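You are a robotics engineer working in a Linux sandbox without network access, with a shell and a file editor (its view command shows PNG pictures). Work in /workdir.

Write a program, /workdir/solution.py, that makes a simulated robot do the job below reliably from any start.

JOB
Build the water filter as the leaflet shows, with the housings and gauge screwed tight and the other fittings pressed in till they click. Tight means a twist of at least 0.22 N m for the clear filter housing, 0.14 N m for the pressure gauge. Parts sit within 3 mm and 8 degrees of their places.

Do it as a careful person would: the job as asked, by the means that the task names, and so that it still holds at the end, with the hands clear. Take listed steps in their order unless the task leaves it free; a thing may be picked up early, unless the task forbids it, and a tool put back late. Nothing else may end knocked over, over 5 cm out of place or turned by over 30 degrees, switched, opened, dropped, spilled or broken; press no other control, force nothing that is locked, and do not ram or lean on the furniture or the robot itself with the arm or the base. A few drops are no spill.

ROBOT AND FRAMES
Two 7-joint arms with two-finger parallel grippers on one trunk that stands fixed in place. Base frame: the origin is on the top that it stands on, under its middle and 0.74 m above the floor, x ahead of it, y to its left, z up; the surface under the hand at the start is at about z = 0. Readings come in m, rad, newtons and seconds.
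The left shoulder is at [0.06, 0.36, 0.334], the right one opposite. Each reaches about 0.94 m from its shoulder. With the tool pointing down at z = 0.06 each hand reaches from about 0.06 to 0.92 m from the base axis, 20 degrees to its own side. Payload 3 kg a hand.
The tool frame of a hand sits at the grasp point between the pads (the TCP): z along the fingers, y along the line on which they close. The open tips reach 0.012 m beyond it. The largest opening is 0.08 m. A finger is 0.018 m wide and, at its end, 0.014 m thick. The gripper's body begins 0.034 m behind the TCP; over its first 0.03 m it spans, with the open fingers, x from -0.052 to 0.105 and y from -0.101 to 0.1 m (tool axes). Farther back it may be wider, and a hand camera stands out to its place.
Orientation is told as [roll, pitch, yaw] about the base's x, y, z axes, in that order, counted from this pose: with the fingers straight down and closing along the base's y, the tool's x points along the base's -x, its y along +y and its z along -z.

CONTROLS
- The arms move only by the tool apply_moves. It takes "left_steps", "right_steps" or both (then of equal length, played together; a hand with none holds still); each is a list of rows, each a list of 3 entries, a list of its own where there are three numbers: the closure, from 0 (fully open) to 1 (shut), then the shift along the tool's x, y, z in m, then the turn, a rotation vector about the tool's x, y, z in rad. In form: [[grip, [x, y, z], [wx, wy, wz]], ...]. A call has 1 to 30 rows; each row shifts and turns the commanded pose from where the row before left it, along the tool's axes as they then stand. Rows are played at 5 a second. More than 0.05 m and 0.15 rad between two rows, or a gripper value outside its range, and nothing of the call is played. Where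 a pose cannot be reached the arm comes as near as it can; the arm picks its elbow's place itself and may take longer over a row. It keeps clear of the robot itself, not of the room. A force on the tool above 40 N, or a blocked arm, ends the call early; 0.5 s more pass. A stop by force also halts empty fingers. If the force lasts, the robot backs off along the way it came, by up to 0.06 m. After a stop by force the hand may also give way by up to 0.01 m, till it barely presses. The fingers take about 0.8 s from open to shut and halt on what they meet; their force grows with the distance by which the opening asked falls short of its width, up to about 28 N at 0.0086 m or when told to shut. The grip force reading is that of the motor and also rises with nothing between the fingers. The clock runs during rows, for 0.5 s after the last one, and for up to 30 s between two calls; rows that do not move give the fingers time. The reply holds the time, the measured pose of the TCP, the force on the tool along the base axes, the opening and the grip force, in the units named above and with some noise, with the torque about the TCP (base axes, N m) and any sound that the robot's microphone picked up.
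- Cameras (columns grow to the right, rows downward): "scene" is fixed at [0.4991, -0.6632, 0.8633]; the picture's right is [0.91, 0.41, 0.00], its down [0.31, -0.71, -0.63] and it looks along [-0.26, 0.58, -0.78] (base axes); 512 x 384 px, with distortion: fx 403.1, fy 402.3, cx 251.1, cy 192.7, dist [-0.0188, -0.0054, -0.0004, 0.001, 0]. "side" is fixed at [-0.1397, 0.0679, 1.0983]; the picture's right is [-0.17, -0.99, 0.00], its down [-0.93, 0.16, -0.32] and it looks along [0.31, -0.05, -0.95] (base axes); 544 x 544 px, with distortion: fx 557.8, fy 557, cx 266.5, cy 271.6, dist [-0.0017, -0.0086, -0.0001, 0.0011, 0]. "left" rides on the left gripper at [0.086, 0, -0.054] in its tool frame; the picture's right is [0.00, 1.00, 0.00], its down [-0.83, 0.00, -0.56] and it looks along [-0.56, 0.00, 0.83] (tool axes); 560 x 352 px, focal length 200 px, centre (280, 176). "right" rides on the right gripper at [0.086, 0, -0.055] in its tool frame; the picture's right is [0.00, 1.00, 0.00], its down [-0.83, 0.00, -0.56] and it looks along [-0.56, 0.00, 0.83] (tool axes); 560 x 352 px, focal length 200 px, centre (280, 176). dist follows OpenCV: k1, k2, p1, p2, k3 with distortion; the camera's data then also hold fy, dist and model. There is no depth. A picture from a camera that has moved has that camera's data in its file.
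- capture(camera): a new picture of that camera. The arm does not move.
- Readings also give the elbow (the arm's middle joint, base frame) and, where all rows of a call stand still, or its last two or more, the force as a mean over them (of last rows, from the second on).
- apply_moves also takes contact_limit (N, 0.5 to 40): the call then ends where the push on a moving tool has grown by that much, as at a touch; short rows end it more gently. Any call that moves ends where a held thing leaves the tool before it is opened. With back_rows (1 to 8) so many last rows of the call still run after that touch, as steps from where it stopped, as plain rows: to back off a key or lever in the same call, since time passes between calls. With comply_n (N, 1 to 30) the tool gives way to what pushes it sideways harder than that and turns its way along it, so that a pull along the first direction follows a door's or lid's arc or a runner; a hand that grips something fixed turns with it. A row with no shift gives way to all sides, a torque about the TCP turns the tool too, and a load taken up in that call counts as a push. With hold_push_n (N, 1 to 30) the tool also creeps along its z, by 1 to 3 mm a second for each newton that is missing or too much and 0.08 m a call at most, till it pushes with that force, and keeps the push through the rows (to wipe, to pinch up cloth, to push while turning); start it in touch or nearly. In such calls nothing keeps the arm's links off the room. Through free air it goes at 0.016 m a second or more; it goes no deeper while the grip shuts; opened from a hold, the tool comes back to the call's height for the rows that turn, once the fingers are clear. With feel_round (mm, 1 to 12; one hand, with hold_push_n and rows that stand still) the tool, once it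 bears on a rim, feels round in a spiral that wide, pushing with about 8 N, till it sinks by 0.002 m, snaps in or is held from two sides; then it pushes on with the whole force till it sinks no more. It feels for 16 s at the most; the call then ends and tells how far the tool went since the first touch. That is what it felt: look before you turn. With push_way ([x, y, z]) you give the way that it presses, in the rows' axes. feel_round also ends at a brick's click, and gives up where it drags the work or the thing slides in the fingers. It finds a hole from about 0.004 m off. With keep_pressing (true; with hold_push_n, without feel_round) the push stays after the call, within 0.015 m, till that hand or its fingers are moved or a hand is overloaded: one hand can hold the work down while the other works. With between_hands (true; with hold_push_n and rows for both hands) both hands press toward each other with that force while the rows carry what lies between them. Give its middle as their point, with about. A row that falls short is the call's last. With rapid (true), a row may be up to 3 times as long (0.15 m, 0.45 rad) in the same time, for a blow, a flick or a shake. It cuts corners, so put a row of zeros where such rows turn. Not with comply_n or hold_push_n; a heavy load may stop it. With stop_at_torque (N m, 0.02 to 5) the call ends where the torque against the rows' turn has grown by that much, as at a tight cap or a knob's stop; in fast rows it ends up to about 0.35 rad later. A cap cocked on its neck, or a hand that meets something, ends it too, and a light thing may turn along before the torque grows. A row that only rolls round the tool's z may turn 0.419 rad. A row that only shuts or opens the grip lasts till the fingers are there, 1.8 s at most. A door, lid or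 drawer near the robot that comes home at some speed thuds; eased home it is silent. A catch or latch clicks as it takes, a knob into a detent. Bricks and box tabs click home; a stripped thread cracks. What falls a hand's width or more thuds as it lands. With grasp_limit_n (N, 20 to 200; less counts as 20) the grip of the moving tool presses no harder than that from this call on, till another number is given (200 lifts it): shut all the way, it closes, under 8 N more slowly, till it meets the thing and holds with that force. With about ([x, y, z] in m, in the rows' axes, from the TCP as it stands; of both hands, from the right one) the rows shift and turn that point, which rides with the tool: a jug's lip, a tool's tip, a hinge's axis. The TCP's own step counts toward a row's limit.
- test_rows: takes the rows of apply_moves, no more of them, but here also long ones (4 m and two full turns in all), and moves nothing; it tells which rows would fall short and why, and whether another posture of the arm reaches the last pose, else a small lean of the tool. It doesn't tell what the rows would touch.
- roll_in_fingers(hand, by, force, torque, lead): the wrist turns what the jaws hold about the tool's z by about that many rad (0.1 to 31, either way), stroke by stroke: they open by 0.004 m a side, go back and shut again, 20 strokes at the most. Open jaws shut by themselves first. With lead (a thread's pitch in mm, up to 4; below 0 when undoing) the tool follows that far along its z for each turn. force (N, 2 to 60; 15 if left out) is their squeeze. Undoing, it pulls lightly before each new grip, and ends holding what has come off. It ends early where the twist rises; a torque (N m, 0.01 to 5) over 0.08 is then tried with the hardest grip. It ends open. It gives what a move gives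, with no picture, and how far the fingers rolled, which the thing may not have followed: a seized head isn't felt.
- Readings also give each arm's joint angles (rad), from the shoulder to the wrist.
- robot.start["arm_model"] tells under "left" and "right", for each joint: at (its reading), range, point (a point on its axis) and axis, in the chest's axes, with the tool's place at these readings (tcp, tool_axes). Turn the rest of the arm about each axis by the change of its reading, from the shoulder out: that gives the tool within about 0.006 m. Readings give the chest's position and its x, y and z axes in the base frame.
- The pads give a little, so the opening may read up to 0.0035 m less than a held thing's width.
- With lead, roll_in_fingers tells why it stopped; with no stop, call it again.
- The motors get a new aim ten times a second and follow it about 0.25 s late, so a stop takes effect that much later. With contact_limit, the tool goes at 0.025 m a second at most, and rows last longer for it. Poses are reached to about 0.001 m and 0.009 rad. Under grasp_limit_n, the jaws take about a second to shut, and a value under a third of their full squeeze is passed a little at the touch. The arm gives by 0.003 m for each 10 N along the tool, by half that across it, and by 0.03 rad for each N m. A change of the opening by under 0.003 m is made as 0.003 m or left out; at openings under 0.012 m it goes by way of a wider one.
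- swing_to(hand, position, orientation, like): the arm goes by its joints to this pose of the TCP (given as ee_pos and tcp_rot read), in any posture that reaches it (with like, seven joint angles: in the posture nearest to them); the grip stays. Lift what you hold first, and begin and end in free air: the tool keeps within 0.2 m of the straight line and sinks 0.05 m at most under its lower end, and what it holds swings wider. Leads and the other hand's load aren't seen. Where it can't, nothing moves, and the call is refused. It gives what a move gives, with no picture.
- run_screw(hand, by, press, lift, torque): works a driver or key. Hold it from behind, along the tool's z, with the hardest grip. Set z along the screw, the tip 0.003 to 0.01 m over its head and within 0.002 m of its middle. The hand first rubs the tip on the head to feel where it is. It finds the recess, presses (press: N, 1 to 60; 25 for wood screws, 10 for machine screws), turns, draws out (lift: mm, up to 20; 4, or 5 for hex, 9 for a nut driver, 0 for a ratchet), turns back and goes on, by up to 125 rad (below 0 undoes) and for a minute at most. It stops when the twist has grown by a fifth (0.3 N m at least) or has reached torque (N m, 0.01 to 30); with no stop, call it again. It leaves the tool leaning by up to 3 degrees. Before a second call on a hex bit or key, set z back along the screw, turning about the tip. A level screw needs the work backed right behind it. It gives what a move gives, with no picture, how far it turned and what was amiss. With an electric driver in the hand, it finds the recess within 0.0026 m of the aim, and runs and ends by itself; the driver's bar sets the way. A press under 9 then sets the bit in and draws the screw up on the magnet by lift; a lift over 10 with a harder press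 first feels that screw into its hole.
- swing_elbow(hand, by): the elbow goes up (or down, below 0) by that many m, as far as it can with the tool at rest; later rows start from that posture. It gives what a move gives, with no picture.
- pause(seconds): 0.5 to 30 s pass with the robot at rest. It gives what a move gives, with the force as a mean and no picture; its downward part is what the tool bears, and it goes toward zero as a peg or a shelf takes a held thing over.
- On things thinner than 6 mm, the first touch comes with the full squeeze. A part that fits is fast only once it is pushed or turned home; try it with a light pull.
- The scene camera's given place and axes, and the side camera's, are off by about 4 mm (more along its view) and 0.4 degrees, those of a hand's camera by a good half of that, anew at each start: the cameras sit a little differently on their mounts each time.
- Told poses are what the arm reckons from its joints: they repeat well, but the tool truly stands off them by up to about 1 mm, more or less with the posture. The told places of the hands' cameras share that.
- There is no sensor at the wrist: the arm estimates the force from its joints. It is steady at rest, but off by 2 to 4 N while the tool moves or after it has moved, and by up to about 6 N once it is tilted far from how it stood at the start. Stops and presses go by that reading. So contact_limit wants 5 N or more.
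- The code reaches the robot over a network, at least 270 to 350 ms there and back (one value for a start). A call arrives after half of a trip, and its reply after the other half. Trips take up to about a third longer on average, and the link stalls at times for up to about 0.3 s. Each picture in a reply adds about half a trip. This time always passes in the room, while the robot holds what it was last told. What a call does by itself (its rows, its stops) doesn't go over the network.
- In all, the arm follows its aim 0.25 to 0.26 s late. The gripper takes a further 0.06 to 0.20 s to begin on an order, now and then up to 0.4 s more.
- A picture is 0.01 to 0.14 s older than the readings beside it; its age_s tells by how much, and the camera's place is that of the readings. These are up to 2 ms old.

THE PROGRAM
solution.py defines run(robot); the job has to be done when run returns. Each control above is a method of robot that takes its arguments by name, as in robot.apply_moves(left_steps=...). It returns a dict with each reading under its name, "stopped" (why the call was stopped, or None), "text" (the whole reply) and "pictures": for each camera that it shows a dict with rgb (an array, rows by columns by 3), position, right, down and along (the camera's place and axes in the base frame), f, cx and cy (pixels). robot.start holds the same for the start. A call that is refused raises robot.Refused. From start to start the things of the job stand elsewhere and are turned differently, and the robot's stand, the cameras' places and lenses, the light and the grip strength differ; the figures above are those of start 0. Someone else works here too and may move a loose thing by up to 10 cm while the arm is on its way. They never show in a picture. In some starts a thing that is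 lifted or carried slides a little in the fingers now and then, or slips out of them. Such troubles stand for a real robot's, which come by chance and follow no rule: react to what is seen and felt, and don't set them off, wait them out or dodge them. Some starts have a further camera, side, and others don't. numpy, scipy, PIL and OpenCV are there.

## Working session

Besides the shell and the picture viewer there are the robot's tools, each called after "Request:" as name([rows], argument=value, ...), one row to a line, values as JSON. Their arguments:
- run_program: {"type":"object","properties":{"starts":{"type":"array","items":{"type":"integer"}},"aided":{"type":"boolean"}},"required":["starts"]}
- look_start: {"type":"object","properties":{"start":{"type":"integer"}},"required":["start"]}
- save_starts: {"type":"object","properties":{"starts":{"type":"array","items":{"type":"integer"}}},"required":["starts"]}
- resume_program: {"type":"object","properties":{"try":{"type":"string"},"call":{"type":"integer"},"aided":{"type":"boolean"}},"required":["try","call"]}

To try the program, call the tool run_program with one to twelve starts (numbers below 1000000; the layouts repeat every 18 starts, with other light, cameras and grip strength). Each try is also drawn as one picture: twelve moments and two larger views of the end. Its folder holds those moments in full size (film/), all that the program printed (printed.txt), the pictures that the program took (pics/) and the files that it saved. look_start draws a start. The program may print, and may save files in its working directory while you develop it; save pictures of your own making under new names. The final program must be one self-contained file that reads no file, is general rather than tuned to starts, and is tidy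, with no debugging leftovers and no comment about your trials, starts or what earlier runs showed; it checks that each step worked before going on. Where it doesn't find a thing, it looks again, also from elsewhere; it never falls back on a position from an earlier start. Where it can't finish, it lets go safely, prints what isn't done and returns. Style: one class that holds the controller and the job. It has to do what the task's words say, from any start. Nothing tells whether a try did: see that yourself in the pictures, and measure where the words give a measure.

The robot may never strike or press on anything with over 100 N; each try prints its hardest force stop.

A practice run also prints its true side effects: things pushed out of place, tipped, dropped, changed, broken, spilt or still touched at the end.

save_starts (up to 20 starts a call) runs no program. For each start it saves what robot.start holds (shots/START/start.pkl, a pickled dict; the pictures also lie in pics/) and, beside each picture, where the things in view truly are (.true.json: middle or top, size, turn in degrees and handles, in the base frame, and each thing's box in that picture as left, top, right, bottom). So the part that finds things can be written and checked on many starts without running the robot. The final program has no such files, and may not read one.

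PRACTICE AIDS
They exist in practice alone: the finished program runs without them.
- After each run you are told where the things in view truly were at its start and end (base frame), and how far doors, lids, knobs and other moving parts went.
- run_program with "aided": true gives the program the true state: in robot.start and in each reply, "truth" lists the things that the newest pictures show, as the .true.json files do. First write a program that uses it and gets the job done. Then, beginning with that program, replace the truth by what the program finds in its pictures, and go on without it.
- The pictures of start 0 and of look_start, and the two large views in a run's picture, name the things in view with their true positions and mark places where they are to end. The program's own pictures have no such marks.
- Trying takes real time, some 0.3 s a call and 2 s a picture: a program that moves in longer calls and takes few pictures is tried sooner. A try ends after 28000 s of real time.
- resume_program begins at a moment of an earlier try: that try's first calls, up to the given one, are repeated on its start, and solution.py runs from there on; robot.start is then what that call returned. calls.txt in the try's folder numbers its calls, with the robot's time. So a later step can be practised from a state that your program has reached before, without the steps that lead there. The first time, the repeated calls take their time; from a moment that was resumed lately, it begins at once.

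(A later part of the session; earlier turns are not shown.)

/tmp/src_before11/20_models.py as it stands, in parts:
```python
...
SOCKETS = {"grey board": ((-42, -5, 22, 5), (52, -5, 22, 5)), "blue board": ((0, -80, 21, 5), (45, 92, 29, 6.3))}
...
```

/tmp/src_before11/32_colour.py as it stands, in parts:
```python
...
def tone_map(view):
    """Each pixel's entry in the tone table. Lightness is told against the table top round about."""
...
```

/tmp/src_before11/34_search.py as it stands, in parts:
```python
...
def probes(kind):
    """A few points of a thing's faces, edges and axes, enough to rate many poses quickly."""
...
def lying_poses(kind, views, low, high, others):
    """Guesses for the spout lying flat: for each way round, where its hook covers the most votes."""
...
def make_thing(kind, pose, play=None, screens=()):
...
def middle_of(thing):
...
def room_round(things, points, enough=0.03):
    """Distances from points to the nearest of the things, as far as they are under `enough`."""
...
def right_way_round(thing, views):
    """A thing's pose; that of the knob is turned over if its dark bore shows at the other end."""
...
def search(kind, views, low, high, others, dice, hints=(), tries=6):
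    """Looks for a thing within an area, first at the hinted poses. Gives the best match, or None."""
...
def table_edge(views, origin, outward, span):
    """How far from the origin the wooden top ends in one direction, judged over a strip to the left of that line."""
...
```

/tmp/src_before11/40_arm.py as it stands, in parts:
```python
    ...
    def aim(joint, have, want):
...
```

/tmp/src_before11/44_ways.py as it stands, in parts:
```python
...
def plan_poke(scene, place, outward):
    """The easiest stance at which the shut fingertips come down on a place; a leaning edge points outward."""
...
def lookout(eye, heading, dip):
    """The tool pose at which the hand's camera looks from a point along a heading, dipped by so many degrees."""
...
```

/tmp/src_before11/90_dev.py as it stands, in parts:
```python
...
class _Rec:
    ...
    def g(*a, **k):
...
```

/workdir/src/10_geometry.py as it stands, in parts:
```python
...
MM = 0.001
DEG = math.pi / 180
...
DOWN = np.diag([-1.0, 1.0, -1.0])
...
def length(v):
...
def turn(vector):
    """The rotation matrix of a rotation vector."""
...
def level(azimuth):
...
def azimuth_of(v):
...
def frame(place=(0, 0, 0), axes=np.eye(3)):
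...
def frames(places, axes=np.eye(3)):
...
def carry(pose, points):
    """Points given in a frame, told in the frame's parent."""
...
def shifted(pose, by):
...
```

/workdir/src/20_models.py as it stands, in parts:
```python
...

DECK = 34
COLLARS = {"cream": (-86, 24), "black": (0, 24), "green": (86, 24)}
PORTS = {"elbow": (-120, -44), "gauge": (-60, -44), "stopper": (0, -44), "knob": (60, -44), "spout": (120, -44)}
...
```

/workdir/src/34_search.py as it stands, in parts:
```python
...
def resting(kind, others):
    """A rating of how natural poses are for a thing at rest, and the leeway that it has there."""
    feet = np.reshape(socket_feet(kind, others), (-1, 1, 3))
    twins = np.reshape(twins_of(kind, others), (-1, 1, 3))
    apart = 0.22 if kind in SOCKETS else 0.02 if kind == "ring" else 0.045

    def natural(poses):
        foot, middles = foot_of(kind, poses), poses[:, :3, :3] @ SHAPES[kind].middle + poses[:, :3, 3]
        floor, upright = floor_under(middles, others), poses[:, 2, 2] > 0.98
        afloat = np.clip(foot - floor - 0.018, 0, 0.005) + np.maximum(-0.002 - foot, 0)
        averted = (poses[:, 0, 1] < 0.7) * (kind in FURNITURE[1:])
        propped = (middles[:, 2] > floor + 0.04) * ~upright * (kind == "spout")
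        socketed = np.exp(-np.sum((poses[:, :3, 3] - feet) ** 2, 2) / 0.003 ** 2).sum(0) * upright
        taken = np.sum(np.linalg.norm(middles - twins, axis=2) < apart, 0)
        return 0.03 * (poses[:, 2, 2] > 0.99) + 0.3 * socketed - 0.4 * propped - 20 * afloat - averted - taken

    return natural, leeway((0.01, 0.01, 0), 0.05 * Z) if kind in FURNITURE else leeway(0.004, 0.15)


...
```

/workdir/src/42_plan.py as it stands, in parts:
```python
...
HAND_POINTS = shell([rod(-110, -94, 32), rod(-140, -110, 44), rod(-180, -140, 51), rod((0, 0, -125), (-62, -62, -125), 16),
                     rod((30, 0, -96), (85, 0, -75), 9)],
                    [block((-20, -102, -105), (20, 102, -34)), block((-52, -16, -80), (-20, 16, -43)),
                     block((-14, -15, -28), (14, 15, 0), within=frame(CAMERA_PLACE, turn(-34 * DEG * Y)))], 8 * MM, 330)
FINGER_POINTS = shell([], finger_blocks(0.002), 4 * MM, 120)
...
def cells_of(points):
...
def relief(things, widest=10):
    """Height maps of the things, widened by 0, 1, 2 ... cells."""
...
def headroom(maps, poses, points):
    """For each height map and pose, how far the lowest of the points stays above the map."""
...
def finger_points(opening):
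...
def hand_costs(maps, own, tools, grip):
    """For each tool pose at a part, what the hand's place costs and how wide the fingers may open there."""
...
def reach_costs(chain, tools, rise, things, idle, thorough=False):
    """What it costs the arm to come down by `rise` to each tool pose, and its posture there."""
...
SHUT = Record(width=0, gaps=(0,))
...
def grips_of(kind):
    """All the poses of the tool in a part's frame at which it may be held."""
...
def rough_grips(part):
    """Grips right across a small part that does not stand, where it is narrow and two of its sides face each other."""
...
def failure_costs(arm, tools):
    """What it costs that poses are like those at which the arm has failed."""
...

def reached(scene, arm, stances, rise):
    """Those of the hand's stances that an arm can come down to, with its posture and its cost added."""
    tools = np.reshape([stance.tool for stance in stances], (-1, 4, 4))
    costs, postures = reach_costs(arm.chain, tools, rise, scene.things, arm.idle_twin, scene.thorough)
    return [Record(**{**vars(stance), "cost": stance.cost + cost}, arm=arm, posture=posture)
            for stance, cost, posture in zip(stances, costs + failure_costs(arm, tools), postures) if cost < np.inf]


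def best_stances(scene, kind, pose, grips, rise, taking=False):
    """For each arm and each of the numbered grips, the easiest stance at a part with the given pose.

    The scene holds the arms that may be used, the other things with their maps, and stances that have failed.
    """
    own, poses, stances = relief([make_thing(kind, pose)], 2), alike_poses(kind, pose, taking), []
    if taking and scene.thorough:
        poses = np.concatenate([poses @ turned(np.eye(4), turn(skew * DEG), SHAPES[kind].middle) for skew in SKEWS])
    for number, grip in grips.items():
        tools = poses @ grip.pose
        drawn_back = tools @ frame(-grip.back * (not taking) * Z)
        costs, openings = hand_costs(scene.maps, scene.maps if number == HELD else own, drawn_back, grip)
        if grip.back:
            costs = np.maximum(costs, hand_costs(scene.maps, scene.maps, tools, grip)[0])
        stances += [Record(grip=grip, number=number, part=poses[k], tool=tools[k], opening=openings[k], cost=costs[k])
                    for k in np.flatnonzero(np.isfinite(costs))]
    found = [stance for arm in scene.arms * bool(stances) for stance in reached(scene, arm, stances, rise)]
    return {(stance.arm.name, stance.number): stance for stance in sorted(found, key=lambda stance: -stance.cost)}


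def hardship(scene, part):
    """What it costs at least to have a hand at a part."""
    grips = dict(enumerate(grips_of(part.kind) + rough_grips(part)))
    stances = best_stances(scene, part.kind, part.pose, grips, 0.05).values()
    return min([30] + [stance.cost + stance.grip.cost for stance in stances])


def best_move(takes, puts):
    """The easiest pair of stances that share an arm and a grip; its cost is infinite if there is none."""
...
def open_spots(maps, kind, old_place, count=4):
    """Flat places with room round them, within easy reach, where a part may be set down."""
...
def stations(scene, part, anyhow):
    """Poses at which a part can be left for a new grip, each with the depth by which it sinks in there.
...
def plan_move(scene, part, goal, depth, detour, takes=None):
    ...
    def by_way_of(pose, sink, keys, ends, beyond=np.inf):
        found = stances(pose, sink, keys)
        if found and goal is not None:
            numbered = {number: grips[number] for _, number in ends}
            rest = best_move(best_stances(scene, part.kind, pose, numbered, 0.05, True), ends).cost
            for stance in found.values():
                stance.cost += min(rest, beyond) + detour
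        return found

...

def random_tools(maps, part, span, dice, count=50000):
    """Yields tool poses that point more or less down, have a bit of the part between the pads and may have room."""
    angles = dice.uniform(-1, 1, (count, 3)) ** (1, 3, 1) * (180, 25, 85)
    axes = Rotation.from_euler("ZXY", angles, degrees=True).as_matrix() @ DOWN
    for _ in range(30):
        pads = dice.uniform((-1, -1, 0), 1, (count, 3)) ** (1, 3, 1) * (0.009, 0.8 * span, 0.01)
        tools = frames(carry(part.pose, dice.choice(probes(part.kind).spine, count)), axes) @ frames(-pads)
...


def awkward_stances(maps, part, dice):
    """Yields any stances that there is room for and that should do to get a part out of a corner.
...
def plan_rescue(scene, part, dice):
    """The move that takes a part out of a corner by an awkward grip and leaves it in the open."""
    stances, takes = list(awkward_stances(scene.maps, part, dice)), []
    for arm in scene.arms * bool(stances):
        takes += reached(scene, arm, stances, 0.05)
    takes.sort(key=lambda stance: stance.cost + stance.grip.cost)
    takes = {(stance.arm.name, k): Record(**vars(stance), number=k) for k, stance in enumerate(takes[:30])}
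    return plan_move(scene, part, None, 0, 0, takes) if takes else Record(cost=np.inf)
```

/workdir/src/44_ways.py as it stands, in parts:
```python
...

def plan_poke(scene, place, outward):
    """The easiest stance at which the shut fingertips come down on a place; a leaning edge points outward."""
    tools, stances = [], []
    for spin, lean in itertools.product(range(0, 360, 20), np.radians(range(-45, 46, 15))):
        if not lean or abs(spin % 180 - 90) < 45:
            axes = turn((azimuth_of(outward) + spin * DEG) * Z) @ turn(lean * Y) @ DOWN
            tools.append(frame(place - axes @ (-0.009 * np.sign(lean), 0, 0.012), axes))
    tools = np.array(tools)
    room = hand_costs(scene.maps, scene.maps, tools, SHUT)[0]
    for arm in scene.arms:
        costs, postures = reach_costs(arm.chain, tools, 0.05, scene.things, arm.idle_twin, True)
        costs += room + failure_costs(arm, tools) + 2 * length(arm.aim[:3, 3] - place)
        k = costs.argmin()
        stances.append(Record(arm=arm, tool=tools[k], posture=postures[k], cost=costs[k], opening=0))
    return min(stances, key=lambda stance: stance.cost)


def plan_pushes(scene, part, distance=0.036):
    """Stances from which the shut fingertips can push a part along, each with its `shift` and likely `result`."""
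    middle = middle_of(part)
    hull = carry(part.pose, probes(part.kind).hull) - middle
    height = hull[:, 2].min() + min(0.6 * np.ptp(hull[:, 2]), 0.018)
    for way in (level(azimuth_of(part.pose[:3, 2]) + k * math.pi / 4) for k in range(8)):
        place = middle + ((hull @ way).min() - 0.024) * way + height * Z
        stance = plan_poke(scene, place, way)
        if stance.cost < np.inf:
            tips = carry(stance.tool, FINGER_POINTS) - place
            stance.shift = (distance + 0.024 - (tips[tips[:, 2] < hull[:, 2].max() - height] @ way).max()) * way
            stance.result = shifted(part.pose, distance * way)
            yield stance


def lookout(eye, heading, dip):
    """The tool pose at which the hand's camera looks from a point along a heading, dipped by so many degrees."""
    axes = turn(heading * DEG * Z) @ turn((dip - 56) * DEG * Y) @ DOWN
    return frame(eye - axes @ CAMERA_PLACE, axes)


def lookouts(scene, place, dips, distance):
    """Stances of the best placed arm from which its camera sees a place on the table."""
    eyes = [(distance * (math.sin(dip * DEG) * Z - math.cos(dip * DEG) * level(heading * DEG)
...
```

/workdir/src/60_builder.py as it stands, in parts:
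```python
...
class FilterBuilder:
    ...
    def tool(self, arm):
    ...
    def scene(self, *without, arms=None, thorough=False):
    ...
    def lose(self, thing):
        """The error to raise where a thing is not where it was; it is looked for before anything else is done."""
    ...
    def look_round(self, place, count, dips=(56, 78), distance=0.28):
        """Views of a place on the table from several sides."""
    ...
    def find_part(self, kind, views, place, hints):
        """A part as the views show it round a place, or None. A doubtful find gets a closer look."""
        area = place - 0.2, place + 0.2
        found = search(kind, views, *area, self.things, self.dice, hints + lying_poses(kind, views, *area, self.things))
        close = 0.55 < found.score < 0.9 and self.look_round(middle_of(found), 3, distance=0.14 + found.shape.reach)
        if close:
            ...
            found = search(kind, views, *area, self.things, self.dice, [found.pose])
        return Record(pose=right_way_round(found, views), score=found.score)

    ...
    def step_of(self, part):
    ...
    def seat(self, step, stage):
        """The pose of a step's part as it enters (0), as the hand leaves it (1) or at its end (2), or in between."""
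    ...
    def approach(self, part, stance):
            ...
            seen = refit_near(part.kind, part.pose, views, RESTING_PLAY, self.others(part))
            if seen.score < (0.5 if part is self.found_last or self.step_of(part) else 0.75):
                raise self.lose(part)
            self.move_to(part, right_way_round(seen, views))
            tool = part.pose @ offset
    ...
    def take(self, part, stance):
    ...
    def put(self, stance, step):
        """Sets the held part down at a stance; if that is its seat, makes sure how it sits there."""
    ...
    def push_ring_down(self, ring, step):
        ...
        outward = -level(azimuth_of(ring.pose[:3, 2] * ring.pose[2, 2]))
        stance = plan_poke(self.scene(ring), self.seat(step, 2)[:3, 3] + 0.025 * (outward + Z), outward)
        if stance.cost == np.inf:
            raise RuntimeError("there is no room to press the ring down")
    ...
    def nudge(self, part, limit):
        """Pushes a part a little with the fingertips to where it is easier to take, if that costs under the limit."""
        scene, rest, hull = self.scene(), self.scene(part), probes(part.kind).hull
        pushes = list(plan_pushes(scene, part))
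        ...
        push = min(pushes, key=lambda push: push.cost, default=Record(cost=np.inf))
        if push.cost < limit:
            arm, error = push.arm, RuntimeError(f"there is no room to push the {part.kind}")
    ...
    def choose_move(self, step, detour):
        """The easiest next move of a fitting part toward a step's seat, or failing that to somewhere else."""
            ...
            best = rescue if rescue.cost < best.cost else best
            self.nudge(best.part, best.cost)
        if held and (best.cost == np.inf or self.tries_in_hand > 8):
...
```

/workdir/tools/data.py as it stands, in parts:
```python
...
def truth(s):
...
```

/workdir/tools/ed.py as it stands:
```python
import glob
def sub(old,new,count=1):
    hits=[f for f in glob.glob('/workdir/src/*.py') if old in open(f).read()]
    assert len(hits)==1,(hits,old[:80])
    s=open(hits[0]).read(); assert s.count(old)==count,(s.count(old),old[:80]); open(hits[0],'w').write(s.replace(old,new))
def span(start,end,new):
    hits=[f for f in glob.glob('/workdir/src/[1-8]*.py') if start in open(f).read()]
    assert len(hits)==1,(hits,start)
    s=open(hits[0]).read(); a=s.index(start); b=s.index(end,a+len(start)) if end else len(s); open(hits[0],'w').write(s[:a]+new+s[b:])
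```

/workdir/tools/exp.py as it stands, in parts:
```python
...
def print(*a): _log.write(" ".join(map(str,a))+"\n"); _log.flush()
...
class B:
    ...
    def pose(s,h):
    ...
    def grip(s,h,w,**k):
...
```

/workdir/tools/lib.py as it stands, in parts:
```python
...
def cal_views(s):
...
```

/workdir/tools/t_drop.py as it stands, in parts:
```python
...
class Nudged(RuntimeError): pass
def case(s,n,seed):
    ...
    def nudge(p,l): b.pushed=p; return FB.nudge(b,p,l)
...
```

```bash
cd /workdir/tools; export OMP_NUM_THREADS=1; python - <<'E'
from ed import *
sub('''    stances, takes = list(awkward_stances(scene.maps, part, dice)), []
    for arm in scene.arms * bool(stances):
        takes += reached(scene, arm, stances, 0.05)
    takes.sort(key=lambda stance: stance.cost + stance.grip.cost)
''','''    stances = list(itertools.islice(awkward_stances(scene.maps, part, dice), 2000))
    takes = sorted(reached(scene, stances, 0.05), key=lambda stance: stance.cost + stance.grip.cost)
''')
span('def reached(','def best_stances(','''def reached(scene, stances, rise):
    """Yields the hand's stances for each arm that can come down to them, with its posture and its cost added."""
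    tools = np.array([stance.tool for stance in stances])
    for arm in scene.arms * bool(stances):
        costs, postures = reach_costs(arm.chain, tools, rise, scene.things, arm.idle_twin, scene.thorough)
        for stance, cost, posture in zip(stances, costs + failure_costs(arm, tools), postures):
            if cost < np.inf:
                yield Record(**{**vars(stance), "cost": stance.cost + cost}, arm=arm, posture=posture)


''')
span('''    found = [stance for arm in scene.arms * bool''','def hardship','''    worst_first = sorted(reached(scene, stances, rise), key=lambda stance: -stance.cost)
    return {(stance.arm.name, stance.number): stance for stance in worst_first}


''')
span('def plan_poke(','def lookout(','''def plan_poke(scene, place, outward):
    """The easiest stance at which the shut fingertips come down on a place; a leaning edge points outward."""
    tools = []
    for spin, lean in itertools.product(range(0, 360, 20), np.radians(range(-45, 46, 15))):
        if not lean or abs(spin % 180 - 90) < 45:
            axes = turn((azimuth_of(outward) + spin * DEG) * Z) @ turn(lean * Y) @ DOWN
            tools.append(frame(place - axes @ (-0.009 * np.sign(lean), 0, 0.012), axes))
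    costs = hand_costs(scene.maps, scene.maps, np.array(tools), SHUT)[0]
    stances = [Record(tool=tool, cost=cost, opening=0) for tool, cost in zip(tools, costs) if cost < np.inf]
    return min(reached(scene, stances, 0.05), key=lambda stance: stance.cost + 2 * length(stance.arm.aim[:3, 3] - place),
               default=None)


def pushes(scene, part, way, dice, count=3000):
    """Yields stances from which the shut fingertips can push a part one way, with their `shift` and its `result`."""
    middle, hull = middle_of(part), carry(part.pose, probes(part.kind).hull)
    rooms = [room_round(scene.things, hull + 0.004 * Z + 0.006 * k * way).min() for k in range(7)]
    free = 0.006 * (np.argmin(np.append(rooms, -1) > min(rooms[0], 0.002) - 0.0005) - 1)
    low, high, maps = hull[:, 2].min(), hull[:, 2].max(), relief(scene.things + [part])
    tools = frames(middle + dice.normal(0, 0.002, (count, 3)), any_axes(count, dice))
    tips, height = tools[:, :3, :3] @ FINGER_POINTS.T, min(0.6 * (high - low), 0.018)
    tools[:, 2, 3] = low + height + dice.uniform(-0.003, 0.003, count) - tips[:, 2].min(1)
    front = np.where(tips[:, 2] + tools[:, 2, 3:] < high, way @ tips, 0).max(1)
    gaps, distances = dice.uniform(0.003, 0.012, count), dice.uniform(0.01, 0.06, count).clip(0, free)
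    tools[:, :3, 3] += (((hull - middle) @ way).min() - front - gaps)[:, None] * way
    shifts = (gaps + distances)[:, None] * way
    costs = hand_costs(maps, maps, tools, SHUT)[0] + hand_costs(scene.maps, scene.maps, frames(shifts) @ tools, SHUT)[0]
    costs += 200 * (0.036 - distances) + 3 * np.abs(tools[:, :3, 1] @ way * (tools[:, :3, 1] @ np.cross(Z, way)))
    for k in np.argsort(costs)[:150]:
        if costs[k] < np.inf and free > 0.01:
            yield Record(tool=tools[k], cost=costs[k], opening=0, shift=shifts[k],
                         result=shifted(part.pose, distances[k] * way))


def plan_push(scene, part, dice):
    """The push that best leaves a part where it is easy to take."""
    best = Record(cost=np.inf)
    for way in (level(azimuth_of(part.pose[:3, 2]) + k * math.pi / 6) for k in range(12)):
        push = min(reached(scene, list(pushes(scene, part, way, dice)), 0.05), key=lambda push: push.cost, default=None)
        if push:
            push.cost = 0.2 * push.cost + hardship(scene, make_thing(part.kind, push.result))
            best = min(best, push, key=lambda push: push.cost)
    return best


''')
sub('''def random_tools(maps, part, span, dice, count=50000):
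    """Yields tool poses that point more or less down, have a bit of the part between the pads and may have room."""
    angles = dice.uniform(-1, 1, (count, 3)) ** (1, 3, 1) * (180, 25, 85)
    axes = Rotation.from_euler("ZXY", angles, degrees=True).as_matrix() @ DOWN
''','''def any_axes(count, dice):
    """Random orientations of the tool that point more or less down."""
    angles = dice.uniform(-1, 1, (count, 3)) ** (1, 3, 1) * (180, 25, 85)
    return Rotation.from_euler("ZXY", angles, degrees=True).as_matrix() @ DOWN


def random_tools(maps, part, span, dice, count=50000):
    """Yields tool poses that have a bit of the part between the pads and may have room."""
    axes = any_axes(count, dice)
''')
sub('''        stance = plan_poke(self.scene(ring), self.seat(step, 2)[:3, 3] + 0.025 * (outward + Z), outward)
        if stance.cost == np.inf:''','''        stance = plan_poke(self.scene(ring, thorough=True), self.seat(step, 2)[:3, 3] + 0.025 * (outward + Z), outward)
        if not stance:''')
span('''        scene, rest, hull = self.scene(), self.scene(part)''','''        if push.cost < limit:''','''        push = plan_push(self.scene(part, thorough=True), part, self.dice)
''')
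E
cat > /tmp/a.py <<'E'
from t_drop import *
np.set_printoptions(suppress=True,precision=2,linewidth=200)
for s,n in ((3,11),(6,9),(10,10),(13,11),(15,11),(15,10),(2,11),(9,3)):
    b,step,part=case(s,n,100); sc=b.scene(part,thorough=True); t=time.time()
    m=plan_push(sc,part,b.dice); print(s,n,'push',m.cost,m.cost<99 and (m.arm.name,m.tool[:3,3]*1e3,m.tool[:3,2],m.tool[:3,1],m.shift*1e3),'%.1fs'%(time.time()-t))
E
python < /tmp/a.py
```

```text
3 11 push 31.98198120450771 ('left', array([260.81,  53.23,  60.41]), array([ 0.71,  0.36, -0.6 ]), array([ 0.45, -0.89, -0.  ]), array([-6.8 , 18.82,  0.  ])) 1.3s
6 9 push inf False 0.8s
10 10 push 31.42851883004014 ('left', array([ 223.67, -246.59,   33.35]), array([-0.16,  0.07, -0.98]), array([ 0.67, -0.73, -0.16]), array([-24.05,  11.91,   0.  ])) 1.3s
13 11 push inf False 0.7s
15 11 push inf False 0.8s
15 10 push inf False 0.7s
2 11 push 2.750684212590625 ('left', array([379.4 ,  21.68,  62.35]), array([-0.31,  0.63, -0.71]), array([0.9 , 0.44, 0.  ]), array([ 18.22, -40.12,   0.  ])) 3.0s
9 3 push 30.02858687602569 ('left', array([358.42, -92.64,  33.54]), array([ 0.01, -0.08, -1.  ]), array([ 0.99,  0.16, -0.  ]), array([-43.33,  -6.37,   0.  ])) 1.2s
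```

```bash
cd /workdir/tools; export OMP_NUM_THREADS=1; python - <<'E'
from ed import *
sub('self.nudge(best.part, best.cost)','self.nudge(best.part, best.cost - 5)')
E
cat > /tmp/a.py <<'E'
from t_drop import *
np.set_printoptions(suppress=True,precision=2,linewidth=200)
b,step,part=case(0,9,100); sc=b.scene(part,thorough=True); grips=dict(enumerate(grips_of('elbow')))
seat=b.seat(step,1)
puts=best_stances(sc,'elbow',seat,grips,.052); print('puts',[(k,round(v.cost,1)) for k,v in puts.items()])
print(part.pose)
for k in range(2):
    takes=best_stances(sc,'elbow',part.pose,grips,.05,True); print('takes',[(k,round(v.cost,1)) for k,v in takes.items()])
    print([( (p[:3,3]*1e3).round(),d) for p,d in stations(sc,part,False)][::6])
    b.found_last=part; m=b.choose_move(step,4); part.pose=m.put.part; print(part.pose)
E
python < /tmp/a.py | cut -c1-900
```

```text
puts [(('left', 4), np.float64(8.6)), (('left', 13), np.float64(5.2)), (('left', 67), np.float64(4.8)), (('left', 58), np.float64(4.8)), (('left', 11), np.float64(3.7)), (('left', 12), np.float64(3.6)), (('left', 3), np.float64(3.6)), (('left', 69), np.float64(3.3)), (('left', 68), np.float64(2.9))]
[[ 1.    0.   -0.09  0.24]
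 [-0.09  0.   -1.    0.37]
 [ 0.    1.    0.    0.02]
 [ 0.    0.    0.    1.  ]]
takes []
[(array([259., 324.,  10.]), 0.012), (array([259., 324.,  10.]), 0.012), (array([264., 230.,  10.]), 0.012), (array([264., 230.,  10.]), 0.012), (array([418., 322.,   9.]), 0.0), (array([446., 310.,   9.]), 0.0)]
[[ 1.    0.   -0.09  0.42]
 [-0.09  0.   -1.    0.32]
 [-0.    1.    0.    0.01]
 [ 0.    0.    0.    1.  ]]
takes []
[(array([259., 324.,  10.]), 0.012), (array([259., 324.,  10.]), 0.012), (array([264., 230.,  10.]), 0.012), (array([264., 230.,  10.]), 0.012), (array([322., 148.,   9.]), 0.0), (array([350., 136.,   9.]), 0.0)]
[[ 1.    0.   -0.09  0.49]
 [-0.09  0.   -1.    0.3 ]
 [-0.    1.    0.    0.01]
 [ 0.    0.    0.    1.  ]]
```

```bash
cd /workdir/tools; export OMP_NUM_THREADS=1; cat > /tmp/a.py <<'E'
from t_drop import *
np.set_printoptions(suppress=True,precision=3,linewidth=200)
b,step,part=case(0,9,100); sc=b.scene(part,thorough=True); grips=dict(enumerate(grips_of('elbow')))
print(part.pose, len(b.things),len(sc.things))
for flip in (0,1):
    P=frame((.42,.32,.00905),part.pose[:3,:3]@turn(flip*math.pi*Z))
    own=relief([make_thing('elbow',P)],2)
    print([ (k,hand_costs(sc.maps,own,(P@g.pose)[None],g)[0].round(1)[0]) for k,g in grips.items() if (P@g.pose)[2,2]<-.9])
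print(sc.maps[0][tuple(cells_of(P[:3,3]))], [(t.kind,t.pose[:3,3]) for t in sc.things if 'board' in t.kind])
print([(p*1e3).round() for p in open_spots(sc.maps,part.kind,middle_of(part))])
E
python < /tmp/a.py | cut -c1-700
```

```text
[[ 0.996  0.    -0.09   0.238]
 [-0.09   0.    -0.996  0.373]
 [ 0.     1.     0.     0.017]
 [ 0.     0.     0.     1.   ]] 19 19
[(19, np.float64(inf)), (20, np.float64(inf)), (21, np.float64(inf)), (22, np.float64(inf)), (23, np.float64(inf)), (41, np.float64(inf)), (42, np.float64(inf)), (43, np.float64(inf)), (87, np.float64(inf)), (88, np.float64(inf)), (89, np.float64(inf)), (90, np.float64(inf)), (91, np.float64(inf)), (101, np.float64(inf)), (102, np.float64(inf)), (103, np.float64(inf))]
[(34, np.float64(inf)), (35, np.float64(inf)), (36, np.float64(inf)), (37, np.float64(inf)), (38, np.float64(inf)), (48, np.float64(inf)), (49, np.float64(inf)), (50, np.float64(inf)), (72, np.float64(inf)), (73, np.float64(inf)), (74, np.float64(inf)), (75, np.float64(inf)), (76, np.float64(inf)), (94, np.float64(inf)), (95, np.float64(inf)), (96, np.float64(inf))]
0.0 [('grey board', array([0.266, 0.283, 0.   ])), ('blue board', array([ 0.277, -0.329,  0.   ]))]
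[array([426., 302.,   0.]), array([330., 128.,   0.]), array([ 330., -172.,    0.]), array([480., 410.,   0.])]
```

```bash
cd /workdir/tools; export OMP_NUM_THREADS=1; cat >> /tmp/a.py <<'E'
for k in (36,49):
    g=grips[k]; T=(P@g.pose)[None]; print(T[0,:3,3],headroom(sc.maps[1:3],T,HAND_POINTS).T,headroom(own,T,HAND_POINTS).T,headroom(sc.maps[1:2],T,finger_points(g.width)),[headroom([sc.maps[1],own[1]],T,finger_points(g.width+2*MM*x)).T for x in g.gaps])
E
python < /tmp/a.py | tail -n 2| cut -c1-700
```

```text
[0.408 0.289 0.016] [[0.033 0.033]] [[0.032 0.031 0.031]] [[-0.006]] [array([[-0.006,  0.002]]), array([[-0.006,  0.002]])]
[0.408 0.291 0.017] [[0.043 0.043]] [[0.033 0.033 0.033]] [[-0.003]] [array([[-0.003,  0.005]]), array([[-0.003,  0.005]])]
```

```bash
cd /workdir/tools; export OMP_NUM_THREADS=1; python - <<'E'
from ed import *
span('''        found = stances(pose, sink, keys)
        if found and goal is not None:''','''    grips = dict(enumerate(grips_of(part.kind) + rough_grips(part)))
    takes = takes or''','''        found, numbered = stances(pose, sink, keys), {number: grips[number] for _, number in ends}
        again = found and best_stances(scene, part.kind, pose, numbered or dict(enumerate(grips_of(part.kind))), 0.05, True)
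        if goal is None:
            rest = min([8] + [stance.cost for stance in again.values()])
        else:
            rest = min(best_move(again, ends).cost, beyond) + detour
        for stance in found.values():
            stance.cost += rest
        return found

''')
E
sed -n '/^def plan_move/,/^def any_axes/p' ../src/42_plan.py
```

```text
def plan_move(scene, part, goal, depth, detour, takes=None):
    """The next move of a part toward its goal: straight there or, where that is easier by `detour`, to a station.

    A part that is not round may also wait loosely in its goal, turned another way. With no goal, it is put aside.
    """
    def stances(pose, sink, keys, final=False):
        found = best_stances(scene, part.kind, pose, {number: grips[number] for _, number in keys}, sink + 0.04)
        for stance in found.values():
            stance.depth, stance.final = sink, final
            blind = carry(stance.tool, CAMERA_PLACE)[2] < pose[2, 3] + 0.015
            stance.cost += 5 * (sink > 0) * blind + 40 * (sink > 0 or final) * stance.grip.unsure
        return found

    def by_way_of(pose, sink, keys, ends, beyond=np.inf):
        found, numbered = stances(pose, sink, keys), {number: grips[number] for _, number in ends}
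        again = found and best_stances(scene, part.kind, pose, numbered or dict(enumerate(grips_of(part.kind))), 0.05, True)
        if goal is None:
            rest = min([8] + [stance.cost for stance in again.values()])
        else:
            rest = min(best_move(again, ends).cost, beyond) + detour
        for stance in found.values():
            stance.cost += rest
        return found

    grips = dict(enumerate(grips_of(part.kind) + rough_grips(part)))
    takes = takes or best_stances(scene, part.kind, part.pose, grips, 0.05, True)
    grips.update({stance.number: stance.grip for stance in takes.values()})
    keys = [(None, number) for number in grips if takes]
    puts = {} if goal is None else stances(goal, depth, keys, True)
    least = sum(min((stance.cost for stance in side.values()), default=0) for side in (takes, puts)) + detour
    if part.kind not in ROUND and puts and best_move(takes, puts).cost > least + 2:
        for found in [by_way_of(goal @ frame(0.002 * Z, spin), depth - 0.002, keys, puts) for spin in spins(8)[1:]]:
            puts.update({key: put for key, put in found.items() if key not in puts or put.cost < puts[key].cost})
    best = best_move(takes, puts)
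    drops = [0] + [0.005] * scene.thorough + [0.02] * (goal is None and HELD in grips)
    for drop, (pose, sink) in itertools.product(drops, stations(scene, part, goal is None)):
        if not takes or best.cost < least + 4 or drop and best.cost < np.inf:
            break
        beyond = FURTHER_REGRIPS if puts and (sink or pose[2, 2] < -0.1) else np.inf
        found = by_way_of(shifted(pose, drop * Z), sink, takes, puts, beyond)
        best = min(best, best_move(takes, found), key=lambda move: move.cost)
    best.part = part
    return best


def any_axes(count, dice):
```

```bash
cd /workdir/tools; export OMP_NUM_THREADS=1; cat lib.py | head -40; cat data.py | head -20; cat t_find.py
```

```text
import glob as _g
for _f in sorted(_g.glob('/workdir/src/[1-5]*.py')): exec(compile(open(_f).read(),_f,'exec'))
from data import *
def tool_of(read,h): return frame(read[h+'_ee_pos'],Rotation.from_euler('xyz',read[h+'_tcp_rot']).as_matrix()@DOWN)
def new_mount(): return Record(error=np.eye(4),doubt=8,white=np.ones(3))
def views_of(shots,mounts=None):
    mounts=mounts or {h:new_mount() for h in ('left','right')}
    out=[]
    for s in shots:
        v=make_view(s['pic'],mounts[s['h']],tool_of(s['read'],s['h']),s['read'][s['h']+'_opening']); v.raw=s['pic']['rgb']; v.h=s['h']; v.truth=s.get('truth'); out.append(v)
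    return out
def draw(view,items,scale=3,box=None,gain=None,col=(255,255,0)):
    P=[trace(view,sh,po)[1] for sh,po in items]
    if box is None:
        A=np.vstack(P)
        if not len(A): return np.zeros((8,8,3),np.uint8)
        box=[max(0,int(A[:,0].min()-8)),max(0,int(A[:,1].min()-8)),int(A[:,0].max()+9),int(A[:,1].max()+9)]
    im=view.raw[box[1]:box[3],box[0]:box[2]].astype(np.float32)
    if scale>50: scale=scale/max(im.shape[:2])
    im=np.clip(im*(gain or 240/np.percentile(im,99.5)),0,255).astype(np.uint8)
    im=cv2.resize(im,None,fx=scale,fy=scale,interpolation=cv2.INTER_CUBIC)
    for p in np.vstack(P) if P else []:
        cv2.circle(im,tuple(np.round(((p-box[:2]+0.5)*scale-0.5)*16).astype(int).tolist()),10,col,-1,cv2.LINE_AA,4)
    return im
def cal_views(s):
    c=pickle.load(open('/workdir/view/cal.pkl','rb'))[s]
    m={h:new_mount() for h in ('left','right')}
    for h in m: m[h].error=c[h]; m[h].doubt=3
    return views_of(load(s)['shots'],m),c['base']
PAL=dict(wood=(120,80,30),white=(255,255,255),cream=(255,255,120),clear=(120,230,255),grey=(110,110,110),black=(0,0,0),azure=(70,100,160),blue=(0,0,255),red=(255,0,0),orange=(255,140,0),green=(0,220,0))
def labels(v):
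    T=dict(TONE_TABLE); T['black']=T['black']-0.7*T['grey']
    rest=1-sum(T[n] for n in PAL)
    L=sum(T[n][:,None]*np.array(c) for n,c in PAL.items())+rest[:,None]*np.array((200,0,200))
    return L.clip(0,255).astype(np.uint8)[v.tones]
DECKPTS=np.array([(x,y,34) for x in (-125,-43,43,125) for y in (-15,10,55)])*MM
def col_views(s):
    W,B=cal_views(s)
    for V in (W[:6],W[6:]):
        for v in V: v.tones=tone_map(v); v.grain=grain_map(v)
import pickle,glob,numpy as np,cv2
def load(s): return pickle.load(open(glob.glob(f'/workdir/runs/00[56]_start{s}/shots.pkl')[0],'rb'))
def mont(ims,path,c=3,s=1.0,rot=False):
    ims=[cv2.resize(np.ascontiguousarray(i[::-1,::-1] if rot else i),None,fx=s,fy=s,interpolation=cv2.INTER_CUBIC if s>1 else cv2.INTER_AREA) for i in ims]
    h=max(i.shape[0] for i in ims);w=max(i.shape[1] for i in ims)
    M=np.zeros((h*((len(ims)+c-1)//c),w*min(c,len(ims)),3),np.uint8)
    for k,i in enumerate(ims): M[k//c*h:k//c*h+i.shape[0],k%c*w:k%c*w+i.shape[1]]=i
    cv2.imwrite(path,M[...,::-1])
def truth(s):
    d=load(s); th={}
    for sh in d['shots']:
        for t in sh['truth']: th[(t['name'],tuple(np.round(t['centre'],2)))]=t
    return list(th.values())
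"""t_find.py range [seed] [runs]: the builder's survey on recorded pictures (005/006 by layout, or the given runs)"""
import sys,time,glob,os
from lib import *
import replay
G={}
for f in sorted(glob.glob('/workdir/src/[1-6]*.py')): exec(compile(open(f).read(),f,'exec'),G)
NAMES={'grey board':'grey parts','blue board':'blue parts'}
def shots_of(s):
    if isinstance(s,int): d=load(s); return d['start'],[(x['pic'],x['read']) for x in d['shots']]
    f=open(f'/workdir/runs/{s}/replies.pkl','rb'); R=[pickle.load(f) for _ in range(29)]; out=[]
    for n,k,r in R[:60]:
        if n=='capture': out.append((list(replay.dec(r)['pictures'].values())[0],last))
        else: last=r
    return R[0][2],out[:12]
def gained(p):
    g=float(os.environ.get('GAIN',1)); im=p['rgb']*g
    if g<1: im=im+np.random.default_rng(0).normal(0,1.5,im.shape)
    return {**p,'rgb':np.uint8(im.clip(0,255)+.5*(g<1))}
def one(s,seed):
    start,shots=shots_of(s); b=G['FilterBuilder'](Record(start=start)); b.dice=np.random.default_rng(seed); it=iter(shots); t0=time.time()
    lay=s if isinstance(s,int) else int(s.split('start')[1])%18
    def snap(arm): p,b.state=next(it); p=gained(p); return p,arm.mount,b.tool(arm),float(b.read(arm,'opening'))
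    b.snapshot=snap; b.glide=lambda *a,**k:0; line=''
    try: b.survey(0)
    except RuntimeError as e: line+=' '+str(e)
    T=truth(lay); used=[]; mid=middle_of
    for t in b.things[1:]:
        c=min([c for c in T if NAMES.get(t.kind,t.kind) in c['name'] and not any(u['name']==c['name'] and length(np.subtract(u['centre'],c['centre']))<.02 for u in used)],key=lambda c:length(c['centre']-mid(t))); used.append(c)
        e=length(c['centre']-mid(t))*1000,angle_between(t.pose[:3,2],Z)/DEG-c['tilt'],wrap(azimuth_of(t.pose[:3,0])-c['yaw']*DEG)/DEG*(t.shape.reach>.12)
        if t.kind in TWO_ENDED: e=e[0],min(abs(e[1]),abs(180-e[1]-2*c['tilt'])),0
        if e[0]>4+2*(t.kind=='spout') or 8<abs(e[1]) or abs(e[2])>3: line+=f' BAD:{t.kind}[{t.score:.2f} d%.0f t%.0f y%.0f]'%e
        elif t.score<0.85: line+=f' {t.kind} {t.score:.2f}'
    if line or b.missing: print(s,f'{time.time()-t0:.0f}s',line,*['MISSING:'+t.kind for t in b.missing],flush=True)
    if isinstance(s,int) and os.environ.get('SAVE'): pickle.dump([(k.kind,k.pose) for k in b.things[1:]],open(f'/workdir/view/found{s}.pkl','wb'))
if __name__=='__main__':
    runs=sorted(os.path.basename(d) for d in glob.glob('/workdir/runs/'+sys.argv[3]) if os.path.basename(d)>'018') if len(sys.argv)>3 else None
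    r=eval(sys.argv[1])
    for s in (runs[bool(r[0])::2] if runs else r): one(s,int(sys.argv[2]) if len(sys.argv)>2 else 0)
```

```bash
cd /workdir/tools; export OMP_NUM_THREADS=1; cat > /tmp/a.py <<'E'
from lib import *
for s in range(18):
    V,B=cal_views(s)
    for v in V: v.tones=tone_map(v)
    left=.4+table_edge(V[3:6],np.array([.55,.4,0]),Y,.35); far=.45+table_edge(V[3:6],np.array([.45,left-.17,0]),X,.15)
    right=-.3-table_edge(V[9:12],np.array([.2,-.3,0]),-Y,.35); near=.1-table_edge(V,np.array([.1,.28,0]),-X,.56)
    T=truth(s); ys=[t['centre'][1] for t in T if 'parts' in t['name']]
    print(s,'left %.3f right %.3f W %.3f  far %.3f near %.3f D %.3f'%(left,right,left-right,far,near,far-near),np.round(ys,2))
E
python < /tmp/a.py
```

```text
0 left 0.676 right -0.692 W 1.368  far 0.634 near -0.096 D 0.730 [ 0.28 -0.33]
1 left 0.828 right -0.544 W 1.372  far 0.734 near -0.052 D 0.786 [-0.19  0.42]
2 left 0.728 right -0.572 W 1.300  far 0.734 near -0.052 D 0.786 [-0.28  0.32]
3 left 0.776 right -0.552 W 1.328  far 0.734 near -0.056 D 0.790 [-0.24  0.38]
4 left 0.728 right -0.644 W 1.372  far 0.686 near -0.104 D 0.790 [ 0.32 -0.28]
5 left 0.728 right -0.648 W 1.376  far 0.734 near -0.056 D 0.790 [-0.28  0.32]
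6 left 0.776 right -0.596 W 1.372  far 0.686 near -0.100 D 0.786 [ 0.38 -0.24]
7 left 0.628 right -0.636 W 1.264  far 0.738 near -0.052 D 0.790 [ 0.22 -0.4 ]
8 left 0.728 right -0.300 W 1.028  far 0.734 near -0.052 D 0.786 [-0.28  0.32]
9 left 0.676 right -0.680 W 1.356  far 0.686 near -0.104 D 0.790 [ 0.28 -0.34]
10 left 0.628 right -0.300 W 0.928  far 0.686 near -0.100 D 0.786 [ 0.21 -0.39]
11 left 0.676 right -0.696 W 1.372  far 0.734 near -0.052 D 0.786 [ 0.27 -0.34]
12 left 0.676 right -0.632 W 1.308  far 0.734 near -0.052 D 0.786 [ 0.27 -0.34]
13 left 0.824 right -0.548 W 1.372  far 0.738 near -0.052 D 0.790 [-0.2   0.42]
14 left 0.676 right -0.696 W 1.372  far 0.734 near -0.056 D 0.790 [ 0.28 -0.33]
15 left 0.680 right -0.696 W 1.376  far 0.686 near -0.104 D 0.790 [ 0.28 -0.35]
16 left 0.828 right -0.548 W 1.376  far 0.738 near -0.056 D 0.794 [-0.21  0.42]
17 left 0.776 right -0.600 W 1.376  far 0.738 near -0.052 D 0.790 [-0.24  0.38]
```

```bash
cd /workdir/tools; export OMP_NUM_THREADS=1; python - <<'E'
from ed import *
sub('''    apart = 0.22 if kind in SOCKETS''','''    tables = np.reshape([thing.pose[:3, 3] - TABLE_SIZE / 2 for thing in others if thing.kind == "walls"], (-1, 1, 3))
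    apart = 0.22 if kind in SOCKETS''')
sub('''        taken = np.sum(np.linalg.norm(middles - twins, axis=2) < apart, 0)
''','''        taken = np.sum(np.linalg.norm(middles - twins, axis=2) < apart, 0)
        taken += np.any(np.abs(middles - tables)[..., :2] > TABLE_SIZE[:2] / 2 - 0.01, (0, 2))
''')
sub('''DECK = 34
''','''# The table top reaches this far from the corner of the walls.
TABLE_SIZE = np.array([0.79, 1.37, 0])
DECK = 34
''')
span('''        area = place - 0.2, place + 0.2
''','''        return Record(pose=right_way_round(found''','''        corner, others = self.walls.pose[:3, 3], self.things + [self.walls]
        area = np.clip([place - 0.2, place + 0.2], corner - TABLE_SIZE, corner)
        found = search(kind, views, *area, others, self.dice, hints + lying_poses(kind, views, *area, others))
        close = 0.55 < found.score < 0.9 and self.look_round(middle_of(found), 3, distance=0.14 + found.shape.reach)
        if close:
            views, area = close, (middle_of(found) - 0.05, middle_of(found) + 0.05)
            found = search(kind, views, *area, others, self.dice, [found.pose])
''')
sub('''            if seen.score < (0.5 if part is self.found_last or self.step_of(part) else 0.75):
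                raise self.lose(part)''','''            if seen.score < (0.5 if part is self.found_last or self.step_of(part) else 0.75):
                arm.failures += [stance.tool] * (part is self.found_last)
                raise self.lose(part)''')
E
cat heldset.py; cat t_held.sh; cat t_held.py 2>/dev/null
```

```text
"""heldset.py RUN...: stores every held look (with the grip as it was at the take) in RUN/held.pkl"""
import sys,os
from replay import *
def extract(run):
    d,R=replies(run); G={'__name__':'sol'}; exec(compile(open(d+'/solution.py').read(),d+'/solution.py','exec'),G); D=G['_D']; out=[]; S={}
    B=G['FilterBuilder']; take,insert,f=B.take,B.insert,G['refit_held']
    def take2(b,part,st):
        try: take(b,part,st)
        finally: S.update(grip=st.arm.grip and st.arm.grip.pose.copy(),was=part.pose.copy(),touched=0,n=0,at=D.calls)
    def insert2(*a): S['touched']+=1; return insert(*a)
    def g(kind,gr,v,*a):
        t=f(kind,gr,v,*a); S['n']+=1; pose=v.tool@G['inverse'](gr.first)
        mid=G['carry'](pose,G['SHAPES'][kind].middle)
        out.append(dict(S,run=run,call=D.calls,kind=kind,pose=pose,found=t.pose,err=v.mount.error,tool=v.tool,opening=v.opening,pic=list(R[D.calls][2]['pictures'].values())[0],
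            true=min([x for x in D.truth if kind in x['name']],key=lambda x:np.linalg.norm(x['centre']-mid),default=None)))
        return t
    B.take,B.insert,G['refit_held']=take2,insert2,g
    try: G['run'](Fake(R),False)
    except Done as e: print('diverged at',e,'of',len(R))
    pickle.dump(out,open(d+'/held.pkl','wb'))
def cases(glb,kinds=None):
    from lib import read_view,Record
    for f in sorted(glob.glob(f'/workdir/runs/{glb}/held.pkl')):
        for c in pickle.load(open(f,'rb')):
            if kinds and c['kind'] not in kinds: continue
            c=Record(**c); p={**c.pic,'rgb':cv2.imdecode(c.pic['rgb'],1)}
            c.get=lambda c=c,p=p: (lambda v: (setattr(v,'raw',p['rgb']),v)[1])(read_view(p,Record(error=c.err,doubt=3),c.tool,c.opening))
            yield c
if __name__=='__main__':
    for r in sys.argv[1:]: extract(r)
cd /workdir/tools; export OMP_NUM_THREADS=1
python t_held.py 0 $1 & python t_held.py 1 $1; wait
python - <<'G'
import pickle,numpy as np
np.set_printoptions(suppress=True,precision=1,linewidth=200)
O=pickle.load(open('/tmp/h0.pkl','rb'))+pickle.load(open('/tmp/h1.pkl','rb')); V=list(O[0])[4:]
for k in sorted({o['kind'] for o in O}):
  for fake in (0,1):
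    A=[o for o in O if o['kind']==k and o['fake']==fake]
    if A: print(f'{k:8}{"slid" if fake else "    "}{len(A):4}',*[f"| {v} {np.percentile([o[v][0] for o in A],[50,90,100])} z{np.percentile([o[v][1] for o in A],90):.1f}" for v in V[fake:]])
G
"""offline test of refit_held variants (functions in /tmp/v.py): real cases and made-up slides"""
import sys
from lib import *
import heldset, lib
part=int(sys.argv[1]); kinds=sys.argv[2].split(',') if len(sys.argv)>2 else None
G=vars(lib); exec(open('/tmp/v.py').read(),G); out=[]
for i,c in enumerate(heldset.cases('0[12]*',kinds)):
    if i%2!=part or not c.true or c.n>4: continue
    if c.kind in COLLARS and i%6>1: continue
    v=c.get(); sh=SHAPES[c.kind]; pose=c.tool@inverse(c.grip); dice=np.random.default_rng(i)
    true=np.array(c.true['centre'])-(pose[:3,:3]@np.array([1.7,0,3.3])*MM if c.kind=='spout' else 0)
    def err(P):
        t=angle_between(P[:3,2],Z)/DEG; dt=min(abs(t-c.true['tilt']),abs(180-t-c.true['tilt'])); e=(carry(P,sh.middle)-true)*1e3
        return [length(e[:2])+max(dt-0.5,0)*DEG*sh.reach*700,abs(e[2]),dt]
    for fake in (0,1):
        if fake and (c.kind=='ring' or c.n>1 or length(carry(pose,sh.middle)-true)>0.005): continue
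        P=shifted(pose,fake*dice.uniform(0.005,0.01 if sh.reach<0.04 else 0.025)*Z); o=dict(run=c.run,call=c.call,kind='cart' if c.kind in COLLARS else c.kind,fake=fake,prior=err(P))
        for name,f in G['VARIANTS'].items(): t=f(c,P,v,dice); o[name]=err(t.pose)+[t.score]
        out.append(o)
pickle.dump(out,open(f'/tmp/h{part}.pkl','wb'))
```

```bash
cd /workdir; python3 - <<'E'
import glob,re,collections,numpy as np
D=collections.defaultdict(list)
for f in sorted(glob.glob('runs/02[2-5]*/log.txt')):
    for l in open(f):
        m=re.search(r'^ *(\d+).*held (\w+) s([\d.-]+) f[\d.]+ \[.*?\] err\[(.*?)\] tilt ([\d.]+)/(\d+)',l)
        if m:
            e=np.linalg.norm(np.array(m[4].split(),float)); dt=abs(float(m[5])-float(m[6])); dt=min(dt,abs(180-float(m[5])-float(m[6])))
            D[m[2]].append((float(m[3]),e,dt,f[5:-8]+'@'+m[1]))
for k,v in D.items():
    ok=[x[0] for x in v if x[1]<4+2*(k=='spout') and x[2]<6]; bad=[x for x in v if not(x[1]<4+2*(k=='spout') and x[2]<6)]
    print(k,len(ok),np.percentile(ok,[0,2,10,50]).round(2),'BAD',[(x[0],round(x[1]),round(x[2]),x[3][1:].replace('_start','/')) for x in bad][:14])
E
```

```text
ring 119 [0.96 1.   1.09 1.2 ] BAD [(0.45, 86, 0, '23/108@102'), (0.41, 112, 32, '23/108@105'), (0.37, 93, 0, '23/108@107'), (0.57, 24, 36, '23/126@101'), (0.48, 25, 37, '23/126@104'), (0.52, 25, 37, '23/126@106'), (0.88, 5, 5, '23/127@60'), (1.16, 4, 5, '23/127@62'), (1.19, 3, 7, '23/134@60'), (1.08, 1, 8, '25/167@117'), (0.92, 6, 5, '25/167@119'), (0.92, 5, 6, '25/167@123'), (0.85, 5, 6, '25/167@125'), (1.07, 2, 7, '25/167@130')]
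cream 37 [0.87 0.88 0.91 1.03] BAD []
black 35 [0.68 0.69 0.88 0.95] BAD []
green 34 [0.81 0.82 0.92 1.01] BAD []
housing 112 [0.62 0.63 0.65 0.77] BAD [(0.32, 10, 11, '23/127@242'), (0.34, 28, 11, '23/127@244'), (0.45, 9, 10, '23/127@247'), (0.33, 10, 9, '23/127@249'), (0.33, 26, 10, '23/127@251'), (0.43, 11, 8, '23/127@254'), (0.3, 10, 4, '23/127@256'), (0.35, 30, 11, '23/127@258'), (0.39, 10, 11, '23/127@261'), (0.42, 11, 11, '23/127@263'), (0.3, 11, 10, '23/127@265')]
elbow 84 [0.82 0.88 0.93 1.14] BAD [(1.04, 2, 9, '23/108@348'), (1.15, 2, 9, '23/108@350'), (1.13, 2, 9, '23/108@352'), (0.75, 4, 7, '25/178@346'), (0.75, 4, 7, '25/178@348')]
gauge 56 [0.7  0.72 0.97 1.1 ] BAD []
stopper 62 [0.58 0.63 0.77 0.91] BAD [(0.53, 1, 12, '23/138@412'), (0.54, 1, 12, '23/138@414'), (0.56, 1, 6, '24/158@100'), (1.04, 6, 1, '24/158@118'), (1.04, 13, 1, '25/172@419'), (1.06, 12, 1, '25/172@426')]
knob 109 [0.65 0.72 0.78 0.91] BAD [(0.83, 1, 7, '25/163@499'), (0.82, 1, 8, '25/163@501'), (0.75, 3, 12, '25/163@506'), (0.82, 2, 11, '25/163@508'), (0.75, 2, 11, '25/163@515'), (0.79, 1, 11, '25/163@517'), (0.77, 3, 9, '25/163@525'), (0.78, 2, 7, '25/163@527'), (0.77, 3, 10, '25/163@534'), (0.78, 1, 10, '25/163@536')]
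spout 30 [0.69 0.69 0.75 0.94] BAD [(1.16, 16, 1, '24/149@202'), (1.25, 8, 2, '24/149@204'), (1.21, 10, 2, '24/149@206'), (1.14, 9, 1, '24/149@208'), (1.03, 14, 2, '24/149@233'), (1.07, 17, 2, '24/149@235'), (1.02, 12, 1, '24/149@238'), (1.02, 13, 3, '24/149@243'), (1.04, 12, 2, '24/149@247'), (0.95, 8, 1, '25/170@630'), (0.97, 7, 1, '25/170@632'), (0.95, 13, 6, '25/178@549'), (1.02, 12, 6, '25/178@551'), (0.95, 8, 4, '25/178@580')]
```

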